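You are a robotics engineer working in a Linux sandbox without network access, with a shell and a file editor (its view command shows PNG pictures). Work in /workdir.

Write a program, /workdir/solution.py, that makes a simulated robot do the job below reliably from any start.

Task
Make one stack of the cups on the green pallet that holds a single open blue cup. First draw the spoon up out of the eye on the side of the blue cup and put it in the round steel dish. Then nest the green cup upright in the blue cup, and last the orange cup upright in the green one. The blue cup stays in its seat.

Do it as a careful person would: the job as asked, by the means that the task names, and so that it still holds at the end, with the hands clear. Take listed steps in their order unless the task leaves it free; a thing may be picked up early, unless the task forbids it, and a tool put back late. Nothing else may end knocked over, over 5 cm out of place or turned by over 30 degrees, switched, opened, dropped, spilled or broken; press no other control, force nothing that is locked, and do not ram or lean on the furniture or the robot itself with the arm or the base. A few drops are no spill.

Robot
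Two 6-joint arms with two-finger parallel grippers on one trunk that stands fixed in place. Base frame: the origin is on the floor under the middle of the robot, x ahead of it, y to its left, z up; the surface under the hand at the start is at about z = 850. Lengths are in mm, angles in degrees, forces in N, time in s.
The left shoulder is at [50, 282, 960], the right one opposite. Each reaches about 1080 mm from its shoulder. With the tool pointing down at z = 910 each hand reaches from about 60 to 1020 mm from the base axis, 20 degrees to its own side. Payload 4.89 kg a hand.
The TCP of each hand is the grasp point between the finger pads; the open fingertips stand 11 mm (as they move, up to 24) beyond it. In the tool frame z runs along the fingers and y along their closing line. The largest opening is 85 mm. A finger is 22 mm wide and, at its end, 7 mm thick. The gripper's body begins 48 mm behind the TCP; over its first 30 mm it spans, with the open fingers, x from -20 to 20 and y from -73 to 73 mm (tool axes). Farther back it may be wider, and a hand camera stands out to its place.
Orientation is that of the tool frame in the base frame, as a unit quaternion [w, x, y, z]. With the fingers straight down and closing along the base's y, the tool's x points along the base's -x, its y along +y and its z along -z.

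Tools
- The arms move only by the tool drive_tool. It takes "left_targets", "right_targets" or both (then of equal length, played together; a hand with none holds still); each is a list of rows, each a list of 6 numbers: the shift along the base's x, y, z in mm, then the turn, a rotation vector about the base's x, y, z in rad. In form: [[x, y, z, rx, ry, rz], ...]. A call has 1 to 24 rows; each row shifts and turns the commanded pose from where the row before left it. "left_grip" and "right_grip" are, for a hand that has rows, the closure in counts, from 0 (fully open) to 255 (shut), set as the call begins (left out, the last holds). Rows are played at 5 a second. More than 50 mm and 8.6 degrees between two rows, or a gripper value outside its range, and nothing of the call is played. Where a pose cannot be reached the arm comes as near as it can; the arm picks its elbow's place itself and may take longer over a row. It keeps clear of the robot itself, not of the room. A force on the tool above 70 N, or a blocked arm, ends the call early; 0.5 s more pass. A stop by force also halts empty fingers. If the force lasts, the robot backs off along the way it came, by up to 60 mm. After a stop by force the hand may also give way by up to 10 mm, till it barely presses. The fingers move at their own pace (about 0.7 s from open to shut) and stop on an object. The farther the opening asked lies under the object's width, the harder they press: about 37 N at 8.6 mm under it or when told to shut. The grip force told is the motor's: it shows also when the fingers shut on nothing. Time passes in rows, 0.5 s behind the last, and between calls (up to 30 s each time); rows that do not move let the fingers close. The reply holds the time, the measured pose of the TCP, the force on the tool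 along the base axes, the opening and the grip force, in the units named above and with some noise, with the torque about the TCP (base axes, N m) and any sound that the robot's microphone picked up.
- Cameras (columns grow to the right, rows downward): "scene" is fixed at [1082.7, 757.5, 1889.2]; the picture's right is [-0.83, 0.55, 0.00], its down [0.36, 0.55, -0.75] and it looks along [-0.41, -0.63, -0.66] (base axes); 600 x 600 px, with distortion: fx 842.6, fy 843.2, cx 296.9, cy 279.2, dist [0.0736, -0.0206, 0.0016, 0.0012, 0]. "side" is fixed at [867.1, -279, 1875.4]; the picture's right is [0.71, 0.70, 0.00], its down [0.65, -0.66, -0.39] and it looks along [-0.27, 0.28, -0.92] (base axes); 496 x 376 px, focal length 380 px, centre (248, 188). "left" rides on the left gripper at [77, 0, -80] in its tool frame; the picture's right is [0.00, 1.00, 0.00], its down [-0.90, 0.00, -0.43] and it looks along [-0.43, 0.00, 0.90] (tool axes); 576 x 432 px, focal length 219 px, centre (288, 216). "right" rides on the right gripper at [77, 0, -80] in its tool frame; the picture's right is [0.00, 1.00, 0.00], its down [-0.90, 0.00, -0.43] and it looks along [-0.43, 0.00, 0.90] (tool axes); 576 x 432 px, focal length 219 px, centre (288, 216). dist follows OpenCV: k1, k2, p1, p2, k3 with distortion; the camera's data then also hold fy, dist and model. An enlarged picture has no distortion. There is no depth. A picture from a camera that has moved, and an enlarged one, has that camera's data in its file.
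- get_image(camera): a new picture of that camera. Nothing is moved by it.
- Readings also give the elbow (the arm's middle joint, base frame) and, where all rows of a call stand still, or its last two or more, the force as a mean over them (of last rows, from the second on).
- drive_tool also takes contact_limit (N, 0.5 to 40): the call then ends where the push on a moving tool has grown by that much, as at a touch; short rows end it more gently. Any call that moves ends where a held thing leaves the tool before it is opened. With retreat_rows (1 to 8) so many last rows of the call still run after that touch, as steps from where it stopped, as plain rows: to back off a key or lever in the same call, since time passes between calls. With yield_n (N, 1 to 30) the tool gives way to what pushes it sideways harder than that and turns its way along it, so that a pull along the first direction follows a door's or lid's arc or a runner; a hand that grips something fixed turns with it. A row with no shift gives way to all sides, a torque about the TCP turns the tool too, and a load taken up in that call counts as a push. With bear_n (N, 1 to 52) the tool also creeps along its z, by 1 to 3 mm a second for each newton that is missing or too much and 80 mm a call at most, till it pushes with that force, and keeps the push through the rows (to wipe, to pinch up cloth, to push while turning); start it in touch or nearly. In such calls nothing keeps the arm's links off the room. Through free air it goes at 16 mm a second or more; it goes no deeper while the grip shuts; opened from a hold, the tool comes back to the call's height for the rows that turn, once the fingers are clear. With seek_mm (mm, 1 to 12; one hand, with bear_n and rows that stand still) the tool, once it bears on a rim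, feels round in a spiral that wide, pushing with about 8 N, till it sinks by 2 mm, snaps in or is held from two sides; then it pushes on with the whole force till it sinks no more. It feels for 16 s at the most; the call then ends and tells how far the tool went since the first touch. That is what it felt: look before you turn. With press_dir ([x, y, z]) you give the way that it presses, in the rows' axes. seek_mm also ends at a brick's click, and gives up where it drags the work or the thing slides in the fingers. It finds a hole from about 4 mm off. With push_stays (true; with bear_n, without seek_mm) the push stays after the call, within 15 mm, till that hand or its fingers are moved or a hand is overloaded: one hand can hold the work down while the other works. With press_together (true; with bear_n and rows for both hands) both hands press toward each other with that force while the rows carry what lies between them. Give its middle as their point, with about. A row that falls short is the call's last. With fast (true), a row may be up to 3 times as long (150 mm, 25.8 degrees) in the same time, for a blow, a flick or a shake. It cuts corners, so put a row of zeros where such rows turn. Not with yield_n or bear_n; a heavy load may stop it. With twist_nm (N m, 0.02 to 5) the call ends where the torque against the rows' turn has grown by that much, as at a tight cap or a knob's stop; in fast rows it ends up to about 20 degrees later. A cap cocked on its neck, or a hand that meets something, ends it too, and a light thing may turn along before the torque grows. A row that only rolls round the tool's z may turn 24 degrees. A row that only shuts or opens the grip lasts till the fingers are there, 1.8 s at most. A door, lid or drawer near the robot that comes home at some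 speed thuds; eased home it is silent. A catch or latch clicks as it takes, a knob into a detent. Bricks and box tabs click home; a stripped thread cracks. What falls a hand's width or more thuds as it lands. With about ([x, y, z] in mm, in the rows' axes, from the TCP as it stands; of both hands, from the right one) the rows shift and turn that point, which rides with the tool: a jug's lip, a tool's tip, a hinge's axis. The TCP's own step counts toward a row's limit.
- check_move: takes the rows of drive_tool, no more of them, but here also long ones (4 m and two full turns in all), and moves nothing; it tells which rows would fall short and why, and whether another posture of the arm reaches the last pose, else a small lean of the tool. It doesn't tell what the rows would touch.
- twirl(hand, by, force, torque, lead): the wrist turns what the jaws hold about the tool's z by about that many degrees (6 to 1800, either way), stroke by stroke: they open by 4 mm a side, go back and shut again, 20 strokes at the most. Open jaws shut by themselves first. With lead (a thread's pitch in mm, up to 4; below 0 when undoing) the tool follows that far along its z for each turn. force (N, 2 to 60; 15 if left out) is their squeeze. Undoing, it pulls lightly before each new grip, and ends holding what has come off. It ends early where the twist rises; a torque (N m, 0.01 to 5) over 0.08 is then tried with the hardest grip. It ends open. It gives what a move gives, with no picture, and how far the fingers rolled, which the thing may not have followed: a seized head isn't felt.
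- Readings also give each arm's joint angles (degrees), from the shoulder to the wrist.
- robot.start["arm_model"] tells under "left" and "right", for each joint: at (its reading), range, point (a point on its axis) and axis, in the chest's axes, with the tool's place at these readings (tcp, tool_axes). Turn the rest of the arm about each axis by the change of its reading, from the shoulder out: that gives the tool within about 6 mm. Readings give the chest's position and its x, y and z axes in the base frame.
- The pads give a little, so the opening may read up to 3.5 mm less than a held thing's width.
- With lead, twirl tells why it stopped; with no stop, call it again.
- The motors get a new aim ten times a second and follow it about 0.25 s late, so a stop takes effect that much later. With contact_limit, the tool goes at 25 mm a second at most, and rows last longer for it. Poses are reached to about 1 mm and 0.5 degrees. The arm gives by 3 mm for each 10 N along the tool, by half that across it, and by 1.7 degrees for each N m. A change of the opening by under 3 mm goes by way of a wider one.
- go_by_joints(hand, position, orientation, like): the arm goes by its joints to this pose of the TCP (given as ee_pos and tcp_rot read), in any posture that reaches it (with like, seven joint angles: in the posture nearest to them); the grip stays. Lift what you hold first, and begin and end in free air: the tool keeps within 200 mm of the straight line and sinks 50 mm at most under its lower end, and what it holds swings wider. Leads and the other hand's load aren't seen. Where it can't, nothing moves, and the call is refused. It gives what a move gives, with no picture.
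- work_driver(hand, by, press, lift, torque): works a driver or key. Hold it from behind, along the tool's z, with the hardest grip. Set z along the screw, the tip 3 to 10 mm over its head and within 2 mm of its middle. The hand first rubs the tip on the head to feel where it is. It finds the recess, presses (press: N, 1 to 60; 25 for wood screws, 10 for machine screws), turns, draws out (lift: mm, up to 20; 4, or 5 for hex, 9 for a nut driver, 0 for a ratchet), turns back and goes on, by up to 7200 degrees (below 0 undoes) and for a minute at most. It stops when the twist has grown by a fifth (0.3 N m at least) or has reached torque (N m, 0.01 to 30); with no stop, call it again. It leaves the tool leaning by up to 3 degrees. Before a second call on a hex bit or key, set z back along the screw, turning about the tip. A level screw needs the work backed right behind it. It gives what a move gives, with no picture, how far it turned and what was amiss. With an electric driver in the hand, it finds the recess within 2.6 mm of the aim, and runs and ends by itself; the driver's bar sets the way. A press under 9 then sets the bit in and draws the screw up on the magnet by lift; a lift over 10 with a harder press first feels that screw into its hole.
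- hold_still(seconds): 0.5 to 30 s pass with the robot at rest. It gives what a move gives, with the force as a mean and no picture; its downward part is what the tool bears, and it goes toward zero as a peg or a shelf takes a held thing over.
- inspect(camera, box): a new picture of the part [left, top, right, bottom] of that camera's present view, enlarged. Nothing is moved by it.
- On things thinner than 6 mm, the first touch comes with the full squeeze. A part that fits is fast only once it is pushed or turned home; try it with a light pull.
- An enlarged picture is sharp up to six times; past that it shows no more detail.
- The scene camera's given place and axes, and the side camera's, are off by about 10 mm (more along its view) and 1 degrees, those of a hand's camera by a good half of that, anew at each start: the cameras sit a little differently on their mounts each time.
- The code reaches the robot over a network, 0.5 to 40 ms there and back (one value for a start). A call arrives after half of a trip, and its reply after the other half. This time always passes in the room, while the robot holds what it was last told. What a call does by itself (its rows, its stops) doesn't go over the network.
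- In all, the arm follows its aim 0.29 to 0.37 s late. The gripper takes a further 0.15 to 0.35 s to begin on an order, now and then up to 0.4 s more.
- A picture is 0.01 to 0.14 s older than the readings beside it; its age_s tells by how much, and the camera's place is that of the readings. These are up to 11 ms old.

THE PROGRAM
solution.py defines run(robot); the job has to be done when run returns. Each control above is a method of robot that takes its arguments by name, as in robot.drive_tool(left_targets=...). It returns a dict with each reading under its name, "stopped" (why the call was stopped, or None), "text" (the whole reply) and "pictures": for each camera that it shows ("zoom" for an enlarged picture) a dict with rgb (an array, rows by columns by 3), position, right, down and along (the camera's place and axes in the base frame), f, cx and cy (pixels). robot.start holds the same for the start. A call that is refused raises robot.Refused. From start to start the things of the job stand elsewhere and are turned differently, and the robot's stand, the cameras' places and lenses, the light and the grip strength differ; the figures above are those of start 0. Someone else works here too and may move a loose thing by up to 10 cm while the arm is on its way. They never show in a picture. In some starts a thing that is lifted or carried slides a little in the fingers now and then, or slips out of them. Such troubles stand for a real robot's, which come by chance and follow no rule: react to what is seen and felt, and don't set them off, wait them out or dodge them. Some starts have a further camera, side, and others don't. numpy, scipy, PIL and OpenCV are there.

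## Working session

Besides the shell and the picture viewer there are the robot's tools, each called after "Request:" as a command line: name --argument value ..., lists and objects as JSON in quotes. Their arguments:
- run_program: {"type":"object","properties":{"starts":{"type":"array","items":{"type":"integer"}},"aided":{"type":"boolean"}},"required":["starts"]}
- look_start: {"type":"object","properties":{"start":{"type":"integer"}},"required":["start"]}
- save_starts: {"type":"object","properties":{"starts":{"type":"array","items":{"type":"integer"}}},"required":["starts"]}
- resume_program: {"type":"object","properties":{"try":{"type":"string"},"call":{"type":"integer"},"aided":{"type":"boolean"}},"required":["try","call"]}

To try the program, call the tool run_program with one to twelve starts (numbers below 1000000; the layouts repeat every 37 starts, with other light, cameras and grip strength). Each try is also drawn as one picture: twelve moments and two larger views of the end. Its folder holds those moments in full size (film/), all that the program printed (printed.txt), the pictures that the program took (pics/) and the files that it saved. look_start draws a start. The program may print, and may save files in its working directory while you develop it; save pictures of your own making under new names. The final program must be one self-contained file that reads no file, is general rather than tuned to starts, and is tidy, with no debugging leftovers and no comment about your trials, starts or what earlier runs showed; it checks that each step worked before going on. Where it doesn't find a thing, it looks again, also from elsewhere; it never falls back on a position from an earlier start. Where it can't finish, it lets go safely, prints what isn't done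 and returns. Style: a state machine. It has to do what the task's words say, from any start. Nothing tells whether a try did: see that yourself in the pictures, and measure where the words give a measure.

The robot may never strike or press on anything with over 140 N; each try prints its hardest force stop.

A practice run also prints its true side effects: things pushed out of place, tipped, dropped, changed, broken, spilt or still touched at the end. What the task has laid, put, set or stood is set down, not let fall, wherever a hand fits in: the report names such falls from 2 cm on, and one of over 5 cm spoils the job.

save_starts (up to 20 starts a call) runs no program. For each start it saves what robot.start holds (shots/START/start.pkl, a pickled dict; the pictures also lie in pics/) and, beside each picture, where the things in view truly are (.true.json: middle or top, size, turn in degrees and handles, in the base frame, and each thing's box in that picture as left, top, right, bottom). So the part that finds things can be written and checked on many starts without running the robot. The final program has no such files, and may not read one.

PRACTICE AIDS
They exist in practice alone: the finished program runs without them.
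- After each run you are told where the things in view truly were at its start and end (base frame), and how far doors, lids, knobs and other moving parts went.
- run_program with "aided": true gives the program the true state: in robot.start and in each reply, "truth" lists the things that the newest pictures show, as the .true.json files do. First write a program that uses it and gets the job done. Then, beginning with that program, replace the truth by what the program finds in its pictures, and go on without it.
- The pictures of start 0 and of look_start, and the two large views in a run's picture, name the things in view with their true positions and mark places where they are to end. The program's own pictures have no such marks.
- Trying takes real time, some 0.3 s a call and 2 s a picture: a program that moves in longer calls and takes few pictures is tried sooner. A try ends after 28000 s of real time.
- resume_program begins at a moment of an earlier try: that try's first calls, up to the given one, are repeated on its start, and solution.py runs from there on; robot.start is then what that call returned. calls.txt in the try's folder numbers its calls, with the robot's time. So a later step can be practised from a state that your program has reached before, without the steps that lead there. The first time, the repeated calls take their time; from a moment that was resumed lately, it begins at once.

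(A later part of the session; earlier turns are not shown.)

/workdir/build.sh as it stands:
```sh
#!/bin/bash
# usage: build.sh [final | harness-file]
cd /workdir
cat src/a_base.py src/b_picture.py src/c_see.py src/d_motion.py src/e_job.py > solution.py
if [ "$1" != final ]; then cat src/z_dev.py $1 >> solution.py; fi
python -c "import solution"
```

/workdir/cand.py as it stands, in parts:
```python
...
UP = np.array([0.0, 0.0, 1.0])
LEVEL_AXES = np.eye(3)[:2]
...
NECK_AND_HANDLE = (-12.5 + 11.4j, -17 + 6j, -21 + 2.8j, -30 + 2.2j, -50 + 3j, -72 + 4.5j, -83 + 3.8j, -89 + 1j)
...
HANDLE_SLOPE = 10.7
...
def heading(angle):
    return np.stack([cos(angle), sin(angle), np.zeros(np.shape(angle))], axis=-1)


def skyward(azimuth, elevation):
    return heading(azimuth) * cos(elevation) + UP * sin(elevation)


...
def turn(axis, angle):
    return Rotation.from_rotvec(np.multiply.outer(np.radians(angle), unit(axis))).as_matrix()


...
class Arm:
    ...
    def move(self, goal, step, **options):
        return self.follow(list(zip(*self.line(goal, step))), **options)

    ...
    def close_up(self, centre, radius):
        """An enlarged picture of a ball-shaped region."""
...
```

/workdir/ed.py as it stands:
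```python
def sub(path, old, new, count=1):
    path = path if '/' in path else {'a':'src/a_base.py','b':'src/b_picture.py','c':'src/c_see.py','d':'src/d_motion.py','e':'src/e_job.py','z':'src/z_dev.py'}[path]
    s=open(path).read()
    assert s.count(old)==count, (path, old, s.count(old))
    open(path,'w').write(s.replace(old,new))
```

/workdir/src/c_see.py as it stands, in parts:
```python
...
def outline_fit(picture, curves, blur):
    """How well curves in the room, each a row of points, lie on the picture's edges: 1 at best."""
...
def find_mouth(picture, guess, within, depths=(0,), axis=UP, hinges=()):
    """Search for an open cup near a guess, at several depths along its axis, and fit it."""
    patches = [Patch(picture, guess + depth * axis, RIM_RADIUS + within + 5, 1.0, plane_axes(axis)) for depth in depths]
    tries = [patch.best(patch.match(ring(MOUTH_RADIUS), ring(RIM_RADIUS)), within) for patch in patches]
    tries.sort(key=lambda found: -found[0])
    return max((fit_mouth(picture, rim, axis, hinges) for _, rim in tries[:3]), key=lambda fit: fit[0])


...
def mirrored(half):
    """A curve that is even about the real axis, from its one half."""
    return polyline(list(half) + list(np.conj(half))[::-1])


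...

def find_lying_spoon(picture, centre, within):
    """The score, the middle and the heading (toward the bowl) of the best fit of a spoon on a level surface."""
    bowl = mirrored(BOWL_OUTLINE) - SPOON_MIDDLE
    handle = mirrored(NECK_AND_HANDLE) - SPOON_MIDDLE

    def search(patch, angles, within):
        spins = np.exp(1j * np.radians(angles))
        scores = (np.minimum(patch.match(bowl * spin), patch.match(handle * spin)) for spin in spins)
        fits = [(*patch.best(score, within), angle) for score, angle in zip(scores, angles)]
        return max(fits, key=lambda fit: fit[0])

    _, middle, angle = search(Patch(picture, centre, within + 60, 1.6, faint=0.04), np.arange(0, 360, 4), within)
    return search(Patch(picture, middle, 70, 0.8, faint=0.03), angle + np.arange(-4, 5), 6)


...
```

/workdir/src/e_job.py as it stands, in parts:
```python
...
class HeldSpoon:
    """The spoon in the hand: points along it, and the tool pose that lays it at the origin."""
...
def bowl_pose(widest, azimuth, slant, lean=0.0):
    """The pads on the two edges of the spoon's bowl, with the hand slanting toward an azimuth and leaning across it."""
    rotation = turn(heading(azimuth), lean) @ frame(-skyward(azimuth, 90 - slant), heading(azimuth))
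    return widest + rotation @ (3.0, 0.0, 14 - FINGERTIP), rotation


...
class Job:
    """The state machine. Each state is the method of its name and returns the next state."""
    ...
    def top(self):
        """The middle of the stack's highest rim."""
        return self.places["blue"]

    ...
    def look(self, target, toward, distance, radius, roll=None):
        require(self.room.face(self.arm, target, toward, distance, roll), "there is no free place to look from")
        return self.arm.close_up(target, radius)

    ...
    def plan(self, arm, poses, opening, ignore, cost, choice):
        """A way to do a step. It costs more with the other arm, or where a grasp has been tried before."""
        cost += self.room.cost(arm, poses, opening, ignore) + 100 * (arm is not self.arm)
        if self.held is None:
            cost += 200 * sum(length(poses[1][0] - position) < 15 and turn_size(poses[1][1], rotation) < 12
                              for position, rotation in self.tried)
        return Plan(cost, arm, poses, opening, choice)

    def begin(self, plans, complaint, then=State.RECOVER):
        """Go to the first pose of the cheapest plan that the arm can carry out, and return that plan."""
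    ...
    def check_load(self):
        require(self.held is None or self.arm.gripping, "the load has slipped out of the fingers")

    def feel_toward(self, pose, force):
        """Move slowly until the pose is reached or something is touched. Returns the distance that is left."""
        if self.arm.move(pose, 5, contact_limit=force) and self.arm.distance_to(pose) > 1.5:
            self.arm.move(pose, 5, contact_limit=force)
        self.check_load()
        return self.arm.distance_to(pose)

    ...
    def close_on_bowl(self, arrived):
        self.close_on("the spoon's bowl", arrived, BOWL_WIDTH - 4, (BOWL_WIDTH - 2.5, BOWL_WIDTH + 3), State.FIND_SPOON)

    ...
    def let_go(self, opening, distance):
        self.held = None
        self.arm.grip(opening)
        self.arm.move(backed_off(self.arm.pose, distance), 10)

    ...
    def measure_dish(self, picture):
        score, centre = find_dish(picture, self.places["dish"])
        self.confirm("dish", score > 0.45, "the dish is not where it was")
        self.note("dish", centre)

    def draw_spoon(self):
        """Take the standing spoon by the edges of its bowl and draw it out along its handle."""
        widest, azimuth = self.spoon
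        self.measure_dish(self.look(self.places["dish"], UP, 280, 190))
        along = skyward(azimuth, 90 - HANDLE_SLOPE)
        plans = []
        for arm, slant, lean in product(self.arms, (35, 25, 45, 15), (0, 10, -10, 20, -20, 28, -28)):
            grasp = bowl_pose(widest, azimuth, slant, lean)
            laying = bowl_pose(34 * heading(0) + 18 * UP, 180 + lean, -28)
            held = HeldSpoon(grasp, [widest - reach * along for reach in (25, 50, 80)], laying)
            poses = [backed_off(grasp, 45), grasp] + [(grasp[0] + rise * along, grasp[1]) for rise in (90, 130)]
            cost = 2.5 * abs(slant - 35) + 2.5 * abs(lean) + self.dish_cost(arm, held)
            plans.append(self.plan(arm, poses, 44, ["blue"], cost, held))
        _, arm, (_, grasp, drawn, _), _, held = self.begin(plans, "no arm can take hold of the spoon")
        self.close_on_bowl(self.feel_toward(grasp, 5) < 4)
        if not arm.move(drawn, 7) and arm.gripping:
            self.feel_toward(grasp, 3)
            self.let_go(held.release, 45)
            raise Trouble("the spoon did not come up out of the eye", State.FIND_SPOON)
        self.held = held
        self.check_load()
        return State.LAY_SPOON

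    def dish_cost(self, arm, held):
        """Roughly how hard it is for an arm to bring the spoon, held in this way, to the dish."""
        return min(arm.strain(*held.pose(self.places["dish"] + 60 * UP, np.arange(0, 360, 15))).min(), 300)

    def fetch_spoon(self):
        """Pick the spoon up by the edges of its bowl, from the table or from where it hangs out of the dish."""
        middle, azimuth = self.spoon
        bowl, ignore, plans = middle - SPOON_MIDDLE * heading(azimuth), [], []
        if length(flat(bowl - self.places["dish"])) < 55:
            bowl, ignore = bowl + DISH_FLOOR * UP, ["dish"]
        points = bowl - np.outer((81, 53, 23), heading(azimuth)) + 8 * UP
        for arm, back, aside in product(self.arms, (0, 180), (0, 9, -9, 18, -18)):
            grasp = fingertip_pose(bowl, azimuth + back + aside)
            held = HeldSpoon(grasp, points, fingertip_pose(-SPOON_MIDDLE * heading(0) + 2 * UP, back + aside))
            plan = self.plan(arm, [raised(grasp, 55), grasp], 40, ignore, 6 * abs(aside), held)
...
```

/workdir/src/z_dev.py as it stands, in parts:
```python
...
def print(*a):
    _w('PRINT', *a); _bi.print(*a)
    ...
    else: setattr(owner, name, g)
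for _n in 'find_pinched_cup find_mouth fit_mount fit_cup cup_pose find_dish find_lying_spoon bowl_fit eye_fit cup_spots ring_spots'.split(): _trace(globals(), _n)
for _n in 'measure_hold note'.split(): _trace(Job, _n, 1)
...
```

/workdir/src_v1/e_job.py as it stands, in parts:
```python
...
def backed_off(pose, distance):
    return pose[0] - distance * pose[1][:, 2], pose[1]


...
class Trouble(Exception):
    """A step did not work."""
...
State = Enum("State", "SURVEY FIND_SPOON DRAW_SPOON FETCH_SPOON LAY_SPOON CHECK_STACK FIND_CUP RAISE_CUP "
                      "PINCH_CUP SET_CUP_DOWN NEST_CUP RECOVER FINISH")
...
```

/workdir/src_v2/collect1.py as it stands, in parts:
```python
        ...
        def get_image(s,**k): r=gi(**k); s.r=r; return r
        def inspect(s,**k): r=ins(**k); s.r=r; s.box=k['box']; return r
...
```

View /workdir/runs/043_start282/film.png

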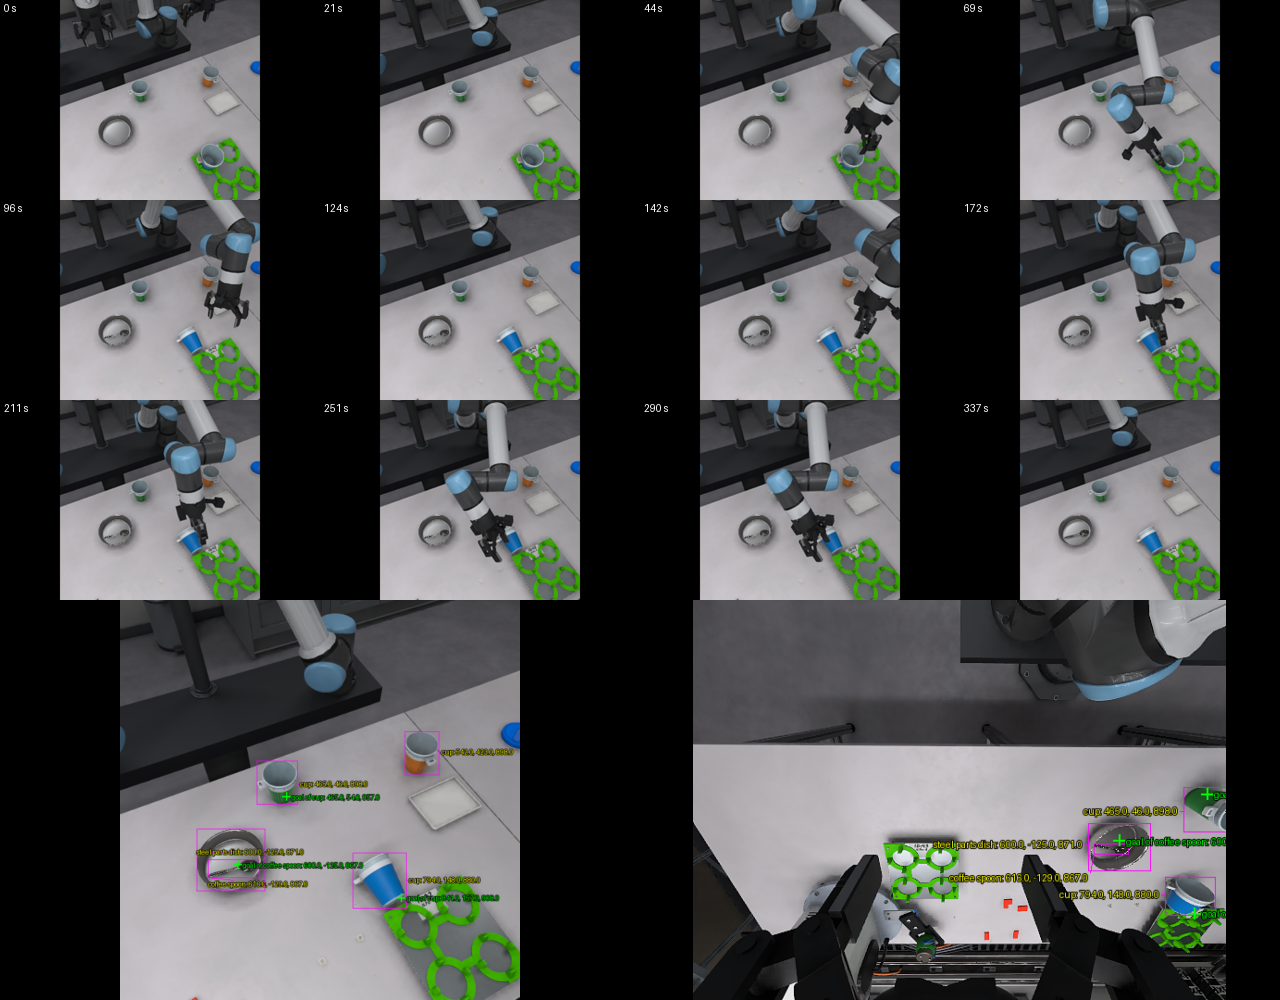

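```bash
cd /workdir && cp solution.py final_v2.py && rm -rf src_v3 && cp -r src src_v3 && sed -n 36,64p runs/043_start282/calls.txt | tr '\n' ';'; ls runs/043_start282/pics | grep png | head -30 | tr '\n' ' '
```

```text
36 48.1 s check_move;37 49.4 s drive_tool;38 49.4 s inspect;39 49.9 s check_move;40 53.8 s drive_tool;41 53.8 s inspect;42 54.0 s check_move;43 57.1 s drive_tool;44 57.1 s inspect;45 57.3 s check_move;46 62.8 s drive_tool;47 66.0 s drive_tool;48 68.7 s drive_tool;49 70.8 s drive_tool;50 74.3 s drive_tool;51 74.4 s check_move;52 78.8 s drive_tool;53 78.9 s inspect;54 84.2 s drive_tool;55 85.4 s drive_tool;56 87.3 s drive_tool;57 89.3 s drive_tool;58 89.6 s check_move;59 91.5 s drive_tool;60 91.5 s inspect;61 91.6 s inspect;62 92.7 s check_move;63 95.8 s drive_tool;64 95.8 s inspect;000_left.png 000_right.png 000_scene.png 000_side.png 006_left.png 009_left.png 015_right.png 019_right.png 020_scene.png 021_side.png 027_zoom.png 031_zoom.png 034_zoom.png 038_zoom.png 041_zoom.png 045_zoom.png 048_zoom.png 052_zoom.png 064_zoom.png 073_zoom.png 074_zoom.png 078_zoom.png 081_zoom.png 085_zoom.png 090_left.png 093_left.png 099_right.png 103_right.png 104_scene.png 105_side.png 
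```

```bash
cd /workdir && cat > solution.py <<'EOF'
import numpy as np, cv2
def run(robot):
    s=robot.start
    print({k:v for k,v in s.items() if k.startswith('left')})
    ims=[]
    r=robot.get_image(camera='left'); ims.append(r['pictures']['left']['rgb'])
    print([(t['name'][:3],t['centre'],t['yaw'],t['tilt']) for t in r['truth'] if t['name'] in('cup','coffee spoon')])
    ims.append(robot.inspect(camera='left',box=[188,130,388,280])['pictures']['zoom']['rgb'])
    ims.append(robot.inspect(camera='scene',box=[370,380,520,530])['pictures']['zoom']['rgb'])
    cv2.imwrite('/'.join(['look.png']),np.hstack([cv2.resize(i,(int(i.shape[1]*432/i.shape[0]),432)) for i in ims])[:,:,::-1])
EOF
```

```text
(no output)
```

Request:
resume_program --try "043_start282" --call 50 --aided true

```text
start 282: the program ran to its end; ended at 74 s after 3 calls; force stops 0; side effects: cup was pushed out of place; spoon is still touched; picture: runs/044_start282/film.png
truly, at the start (base frame, mm): coffee spoon middle [894.0, 119.0, 942.0], turned -24.0 degrees; steel parts dish middle [600.0, -125.0, 871.0], turned 142.0 degrees; cup middle [465.0, 46.0, 898.0], turned -90.0 degrees; cup middle [902.0, 158.0, 925.0], turned -100.0 degrees; cup middle [542.0, 423.0, 898.0], turned -3.0 degrees; puzzle tray middle [670.0, 420.0, 856.0], turned -88.0 degrees
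truly, at the end (base frame, mm): coffee spoon middle [898.0, 100.0, 1031.0], turned 157.0 degrees; steel parts dish middle [600.0, -125.0, 871.0], turned 142.0 degrees; cup middle [465.0, 46.0, 898.0], turned -90.0 degrees; cup middle [898.0, 143.0, 948.0], turned -81.0 degrees; cup middle [542.0, 423.0, 898.0], turned -3.0 degrees; cup pallet middle [960.0, 220.0, 875.0], turned -90.0 degrees; L-shaped puzzle piece middle [849.0, -288.0, 853.0], turned -172.0 degrees; puzzle tray middle [670.0, 420.0, 856.0], turned -88.0 degrees
truly, parts that move: rail carriage slides from 0 (shut) to 300 (open) mm: 0 at the start, 0 to 0 on the way, 0 at the end
{'left_ee_pos': [888.5, 93.2, 1070.8], 'left_tcp_rot': [0.313, -0.656, 0.685, -0.044], 'left_wrist_force': [-0.4, 0.6, 0.7], 'left_torque': [-0.01, 0.01, 0.03], 'left_gripper_width': 30.2, 'left_grasp_force': 17.8, 'left_joint angles': [20.7, 50.1, 0.0, 40.8, 113.3, 120.1, 102.2], 'left_elbow': [363.3, 295.4, 1235.6], "left joints allow a turn about the tool's z of": [270.0, -70.0]}
[('cof', [898.0, 100.0, 1031.0], 157.0, 93), ('cup', [465.0, 46.0, 898.0], -90.0, 0), ('cup', [898.0, 143.0, 948.0], -81.0, 8), ('cup', [542.0, 423.0, 898.0], -3.0, 0)]
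```

View /workdir/runs/044_start282/look.png

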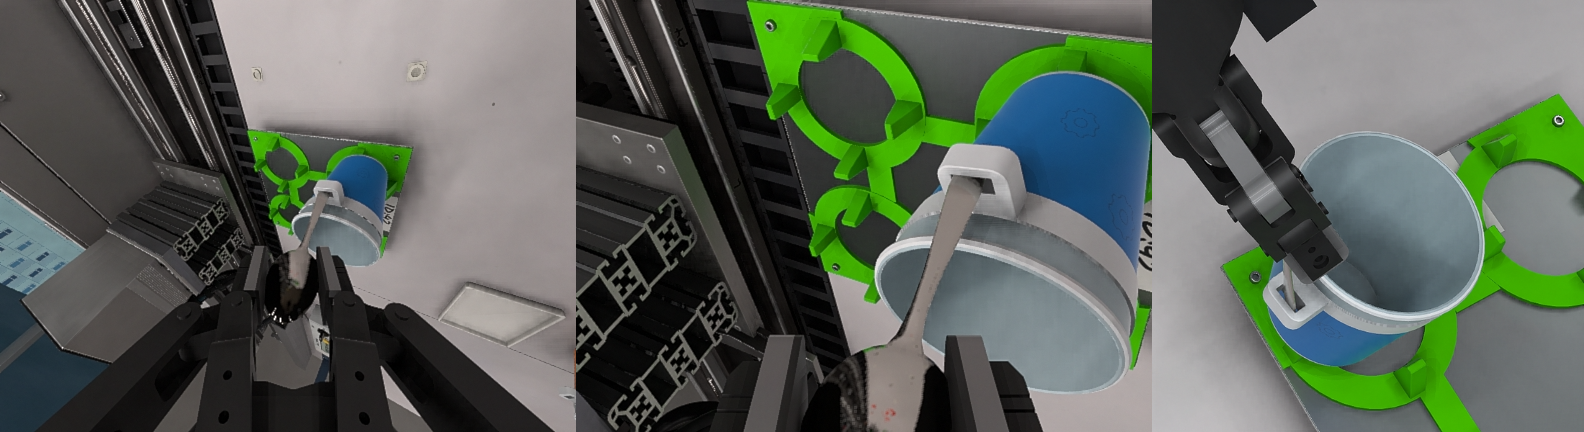

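```bash
cd /workdir && python - <<'EOF'
from ed import sub
sub('c','''def find_lying_spoon(picture, centre, within):''','''def handle_swing(picture, widest, azimuth):
    """How well the standing spoon's handle is seen, and by what angle it has swung sideways about the bowl."""
    curve, swings = mirrored(NECK_AND_HANDLE[3:]), np.arange(-30, 30.5, 0.5)
    outline = curve.real[:, None] * skyward(azimuth, 90 - HANDLE_SLOPE) + curve.imag[:, None] * heading(azimuth + 90)
    scores = outline_fit(picture, widest + outline @ turn(heading(azimuth), -swings), 0.7)
    return scores.max(), swings[scores.argmax()]


def find_lying_spoon(picture, centre, within):''')
old=open('src/e_job.py').read()
a=old.index('    def draw_spoon(self):'); b=old.index('    def dish_cost(')
new='''    def draw_spoon(self):
        """Take the standing spoon by the edges of its bowl and draw it out along its handle."""
        widest, azimuth = self.spoon
        self.measure_dish(self.look(self.places["dish"], UP, 280, 190))
        plans = []
        for arm, slant, lean in product(self.arms, (35, 25, 45, 15), (0, 10, -10, 20, -20, 28, -28)):
            grasp = bowl_pose(widest, azimuth, slant, lean)
            held, along = self.standing_spoon(grasp, lean, 0)
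            poses = [backed_off(grasp, 45), grasp] + [(grasp[0] + rise * along, grasp[1]) for rise in (90, 130)]
            cost = 2.5 * abs(slant - 35) + 2.5 * abs(lean) + self.dish_cost(arm, held)
            plans.append(self.plan(arm, poses, 44, ["blue"], cost, lean))
        _, arm, (_, grasp, _, _), _, lean = self.begin(plans, "no arm can take hold of the spoon")
        self.close_on_bowl(self.feel_toward(grasp, 5) < 4)
        score, swing = handle_swing(arm.close_up(widest - 50 * UP, 60), widest, azimuth)
        held, along = self.standing_spoon(grasp, lean, swing if score > 0.4 else lean / 2)
        drawn = arm.move((grasp[0] + 90 * along, grasp[1]), 7)
        if arm.gripping and (not drawn or self.blue_cup_lifted()):
            self.feel_toward(grasp, 3)
            self.let_go(held.release, 45)
            raise Trouble("the spoon did not come up out of the eye", State.FIND_SPOON)
        self.held = held
        self.check_load()
        return State.LAY_SPOON

    def standing_spoon(self, grasp, lean, swing):
        """The spoon as a leaning hand holds it when its handle has swung by an angle, and the way to draw it."""
        widest, azimuth = self.spoon
        along = turn(heading(azimuth), swing) @ skyward(azimuth, 90 - HANDLE_SLOPE)
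        laying = bowl_pose(34 * heading(0) + 18 * UP, 180 + lean - swing, -28)
        return HeldSpoon(grasp, [widest - reach * along for reach in (25, 50, 80)], laying), along

    def blue_cup_lifted(self):
        picture = self.arm.close_up(self.top + 12 * UP, 75)
        share, rim, _, _ = find_mouth(picture, self.top, 25, range(-6, 37, 6), hinges=LEVEL_AXES)
        return share > 0.35 and rim[2] > self.top[2] + 7

'''
open('src/e_job.py','w').write(old[:a]+new+old[b:])
sub('z',"'find_pinched_cup find_mouth","'handle_swing find_pinched_cup find_mouth")
EOF
cat > h_spoon.py <<'EOF'

def check_stack(s): return State.DONE
Job.check_stack = check_stack
Job.rest0 = Job.rest
Job.rest = lambda s, a: None if s.spoon_laid else s.rest0(a)
EOF
./build.sh h_spoon.py
```

```text
(no output)
```

Request:
run_program --starts '[282,288,36,32,23,29,270,262]' --aided true

```text
start 282: the program ran to its end; ended at 91 s after 62 calls; force stops 0; side effects: none; picture: runs/045_start282/film.png
truly, at the start (base frame, mm): coffee spoon middle [894.0, 119.0, 942.0], turned -24.0 degrees; steel parts dish middle [600.0, -125.0, 871.0], turned 142.0 degrees; cup middle [465.0, 46.0, 898.0], turned -90.0 degrees; cup middle [902.0, 158.0, 925.0], turned -100.0 degrees; cup middle [542.0, 423.0, 898.0], turned -3.0 degrees; puzzle tray middle [670.0, 420.0, 856.0], turned -88.0 degrees
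truly, at the end (base frame, mm): coffee spoon middle [603.0, -125.0, 867.0], turned 61.0 degrees; steel parts dish middle [600.0, -125.0, 871.0], turned 142.0 degrees; cup middle [465.0, 46.0, 898.0], turned -90.0 degrees; cup middle [905.0, 158.0, 925.0], turned -105.0 degrees; cup middle [542.0, 423.0, 898.0], turned -3.0 degrees; L-shaped puzzle piece middle [849.0, -288.0, 853.0], turned -172.0 degrees; puzzle tile middle [885.0, -333.0, 853.0], turned -84.0 degrees
truly, parts that move: rail carriage slides from 0 (shut) to 300 (open) mm: 0 at the start, 0 to 0 on the way, 0 at the end
Not done: the green cup is not nested; the orange cup is not nested.

start 288: the program ran to its end; ended at 187 s after 121 calls; force stops 0; side effects: none; picture: runs/045_start288/film.png
truly, at the start (base frame, mm): coffee spoon middle [894.0, 123.0, 942.0], turned -24.0 degrees; steel parts dish middle [706.0, -199.0, 871.0], turned -179.0 degrees; cup middle [452.0, 19.0, 898.0], turned -6.0 degrees; cup middle [902.0, 162.0, 925.0], turned -100.0 degrees; cup middle [720.0, 216.0, 898.0], turned -127.0 degrees; puzzle tray middle [670.0, 420.0, 856.0], turned -88.0 degrees
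truly, at the end (base frame, mm): coffee spoon middle [705.0, -196.0, 867.0], turned 75.0 degrees; steel parts dish middle [706.0, -199.0, 871.0], turned -179.0 degrees; cup middle [452.0, 19.0, 898.0], turned -6.0 degrees; cup middle [903.0, 161.0, 925.0], turned -96.0 degrees; cup middle [720.0, 216.0, 898.0], turned -127.0 degrees; L-shaped puzzle piece middle [849.0, -284.0, 853.0], turned -172.0 degrees; puzzle tile middle [885.0, -329.0, 853.0], turned -84.0 degrees; stepped puzzle piece middle [861.0, -382.0, 853.0], turned -174.0 degrees; puzzle bar middle [1029.0, -338.0, 853.0], turned -178.0 degrees
find_spoon: the spoon is not seen
Not done: the green cup is not nested; the orange cup is not nested.

start 36: the program ran to its end; ended at 89 s after 62 calls; force stops 0; side effects: none; picture: runs/045_start36/film.png
truly, at the start (base frame, mm): coffee spoon middle [937.0, 43.0, 942.0], turned -24.0 degrees; steel parts dish middle [521.0, -189.0, 871.0], turned -152.0 degrees; cup middle [687.0, 38.0, 898.0], turned 88.0 degrees; cup middle [945.0, 82.0, 925.0], turned -100.0 degrees; cup middle [699.0, 221.0, 898.0], turned -93.0 degrees; puzzle tray middle [670.0, 420.0, 856.0], turned -88.0 degrees
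truly, at the end (base frame, mm): coffee spoon middle [521.0, -189.0, 867.0], turned 95.0 degrees; steel parts dish middle [521.0, -189.0, 871.0], turned -152.0 degrees; cup middle [687.0, 38.0, 898.0], turned 88.0 degrees; cup middle [954.0, 74.0, 924.0], turned -112.0 degrees; cup middle [699.0, 221.0, 898.0], turned -93.0 degrees
Not done: the green cup is not nested; the orange cup is not nested.

start 32: the program ran to its end; ended at 90 s after 60 calls; force stops 0; side effects: none; picture: runs/045_start32/film.png
truly, at the start (base frame, mm): coffee spoon middle [879.0, 43.0, 942.0], turned -24.0 degrees; steel parts dish middle [802.0, -112.0, 871.0], turned -160.0 degrees; cup middle [660.0, 62.0, 898.0], turned -174.0 degrees; cup middle [887.0, 82.0, 925.0], turned -100.0 degrees; cup middle [533.0, 243.0, 898.0], turned 129.0 degrees
truly, at the end (base frame, mm): coffee spoon middle [804.0, -114.0, 867.0], turned 106.0 degrees; steel parts dish middle [802.0, -112.0, 871.0], turned -160.0 degrees; cup middle [660.0, 62.0, 898.0], turned -174.0 degrees; cup middle [886.0, 83.0, 925.0], turned -97.0 degrees; cup middle [533.0, 243.0, 898.0], turned 129.0 degrees; cup pallet middle [945.0, 144.0, 875.0], turned -90.0 degrees; L-shaped puzzle piece middle [834.0, -364.0, 853.0], turned -172.0 degrees; puzzle bar middle [979.0, -338.0, 853.0], turned -178.0 degrees; puzzle tile middle [870.0, -409.0, 853.0], turned -84.0 degrees
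Not done: the green cup is not nested; the orange cup is not nested.

start 23: the program ran to its end; ended at 111 s after 79 calls; force stops 0; side effects: spoon was dropped, not set down; coffee spoon was let fall 9 cm into its place; picture: runs/045_start23/film.png
truly, at the start (base frame, mm): coffee spoon middle [894.0, 119.0, 942.0], turned -24.0 degrees; steel parts dish middle [600.0, -125.0, 871.0], turned 142.0 degrees; cup middle [465.0, 46.0, 898.0], turned -90.0 degrees; cup middle [902.0, 158.0, 925.0], turned -100.0 degrees; cup middle [542.0, 423.0, 898.0], turned -3.0 degrees; puzzle tray middle [670.0, 420.0, 856.0], turned -88.0 degrees
truly, at the end (base frame, mm): coffee spoon middle [616.0, -123.0, 867.0], turned 98.0 degrees; steel parts dish middle [600.0, -125.0, 871.0], turned 142.0 degrees; cup middle [465.0, 46.0, 898.0], turned -90.0 degrees; cup middle [901.0, 157.0, 925.0], turned -97.0 degrees; cup middle [542.0, 423.0, 898.0], turned -3.0 degrees; L-shaped puzzle piece middle [849.0, -288.0, 853.0], turned -172.0 degrees; puzzle tile middle [885.0, -333.0, 853.0], turned -84.0 degrees
truly, parts that move: rail carriage slides from 0 (shut) to 300 (open) mm: 0 at the start, 0 to 0 on the way, 0 at the end
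lay_spoon: the load has slipped out of the fingers
Not done: the green cup is not nested; the orange cup is not nested.

start 29: the program ran to its end; ended at 90 s after 62 calls; force stops 0; side effects: none; picture: runs/045_start29/film.png
truly, at the start (base frame, mm): coffee spoon middle [894.0, 123.0, 942.0], turned -24.0 degrees; steel parts dish middle [706.0, -199.0, 871.0], turned -179.0 degrees; cup middle [452.0, 19.0, 898.0], turned -6.0 degrees; cup middle [902.0, 162.0, 925.0], turned -100.0 degrees; cup middle [720.0, 216.0, 898.0], turned -127.0 degrees; puzzle tray middle [670.0, 420.0, 856.0], turned -88.0 degrees
truly, at the end (base frame, mm): coffee spoon middle [709.0, -200.0, 867.0], turned 73.0 degrees; steel parts dish middle [706.0, -199.0, 871.0], turned -179.0 degrees; cup middle [452.0, 19.0, 898.0], turned -6.0 degrees; cup middle [904.0, 161.0, 925.0], turned -98.0 degrees; cup middle [720.0, 216.0, 898.0], turned -127.0 degrees; L-shaped puzzle piece middle [849.0, -284.0, 853.0], turned -172.0 degrees; puzzle tile middle [885.0, -329.0, 853.0], turned -84.0 degrees; stepped puzzle piece middle [861.0, -382.0, 853.0], turned -174.0 degrees; puzzle bar middle [1029.0, -338.0, 853.0], turned -178.0 degrees
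Not done: the green cup is not nested; the orange cup is not nested.

start 270: the program ran to its end; ended at 81 s after 59 calls; force stops 0; side effects: none; picture: runs/045_start270/film.png
truly, at the start (base frame, mm): coffee spoon middle [842.0, -94.0, 943.0], turned -38.0 degrees; steel parts dish middle [626.0, -303.0, 871.0], turned -160.0 degrees; cup middle [701.0, -67.0, 898.0], turned 93.0 degrees; cup middle [849.0, -55.0, 926.0], turned -100.0 degrees; cup middle [638.0, 166.0, 898.0], turned 165.0 degrees
truly, at the end (base frame, mm): coffee spoon middle [618.0, -305.0, 867.0], turned 92.0 degrees; steel parts dish middle [626.0, -303.0, 871.0], turned -159.0 degrees; cup middle [701.0, -67.0, 898.0], turned 93.0 degrees; cup middle [850.0, -54.0, 926.0], turned -102.0 degrees; cup middle [638.0, 166.0, 898.0], turned 165.0 degrees; L-shaped puzzle piece middle [799.0, -502.0, 853.0], turned -172.0 degrees; cup pallet middle [906.0, 7.0, 876.0], turned -89.0 degrees; lid stopper middle [528.0, 685.0, 872.0], turned to 0.0 degrees (shut 0.0, open 80.0); cup lid middle [519.0, 704.0, 860.0], turned 110.0 degrees; puzzle bar middle [979.0, -388.0, 853.0], turned -178.0 degrees
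truly, parts that move: lid stopper turns from 0 (shut) to 80 (open) degrees: 0 at the start, 0 to 0 on the way, 0 at the end
Not done: the green cup is not nested; the orange cup is not nested.

start 262: the program ran to its end; ended at 77 s after 59 calls; force stops 0; side effects: none; picture: runs/045_start262/film.png
truly, at the start (base frame, mm): coffee spoon middle [679.0, -7.0, 942.0], turned -24.0 degrees; steel parts dish middle [446.0, -271.0, 871.0], turned -67.0 degrees; cup middle [362.0, 17.0, 898.0], turned -21.0 degrees; cup middle [687.0, 32.0, 925.0], turned -100.0 degrees; cup middle [412.0, 367.0, 898.0], turned 112.0 degrees; L-shaped puzzle piece middle [634.0, -414.0, 853.0], turned -172.0 degrees
truly, at the end (base frame, mm): coffee spoon middle [441.0, -273.0, 867.0], turned 92.0 degrees; steel parts dish middle [446.0, -271.0, 871.0], turned -67.0 degrees; cup middle [362.0, 17.0, 898.0], turned -21.0 degrees; cup middle [687.0, 34.0, 925.0], turned -101.0 degrees; cup middle [412.0, 367.0, 898.0], turned 112.0 degrees; L-shaped puzzle piece middle [634.0, -414.0, 853.0], turned -172.0 degrees; puzzle tile middle [670.0, -459.0, 853.0], turned -84.0 degrees; lid stopper middle [479.0, 685.0, 872.0], turned to 0.0 degrees (shut 0.0, open 80.0); stepped puzzle piece middle [646.0, -512.0, 853.0], turned -174.0 degrees; cup lid middle [469.0, 703.0, 860.0], turned 110.0 degrees
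truly, parts that move: lid stopper turns from 0 (shut) to 80 (open) degrees: 0 at the start, 0 to 0 on the way, 0 at the end
Not done: the green cup is not nested; the orange cup is not nested.
```

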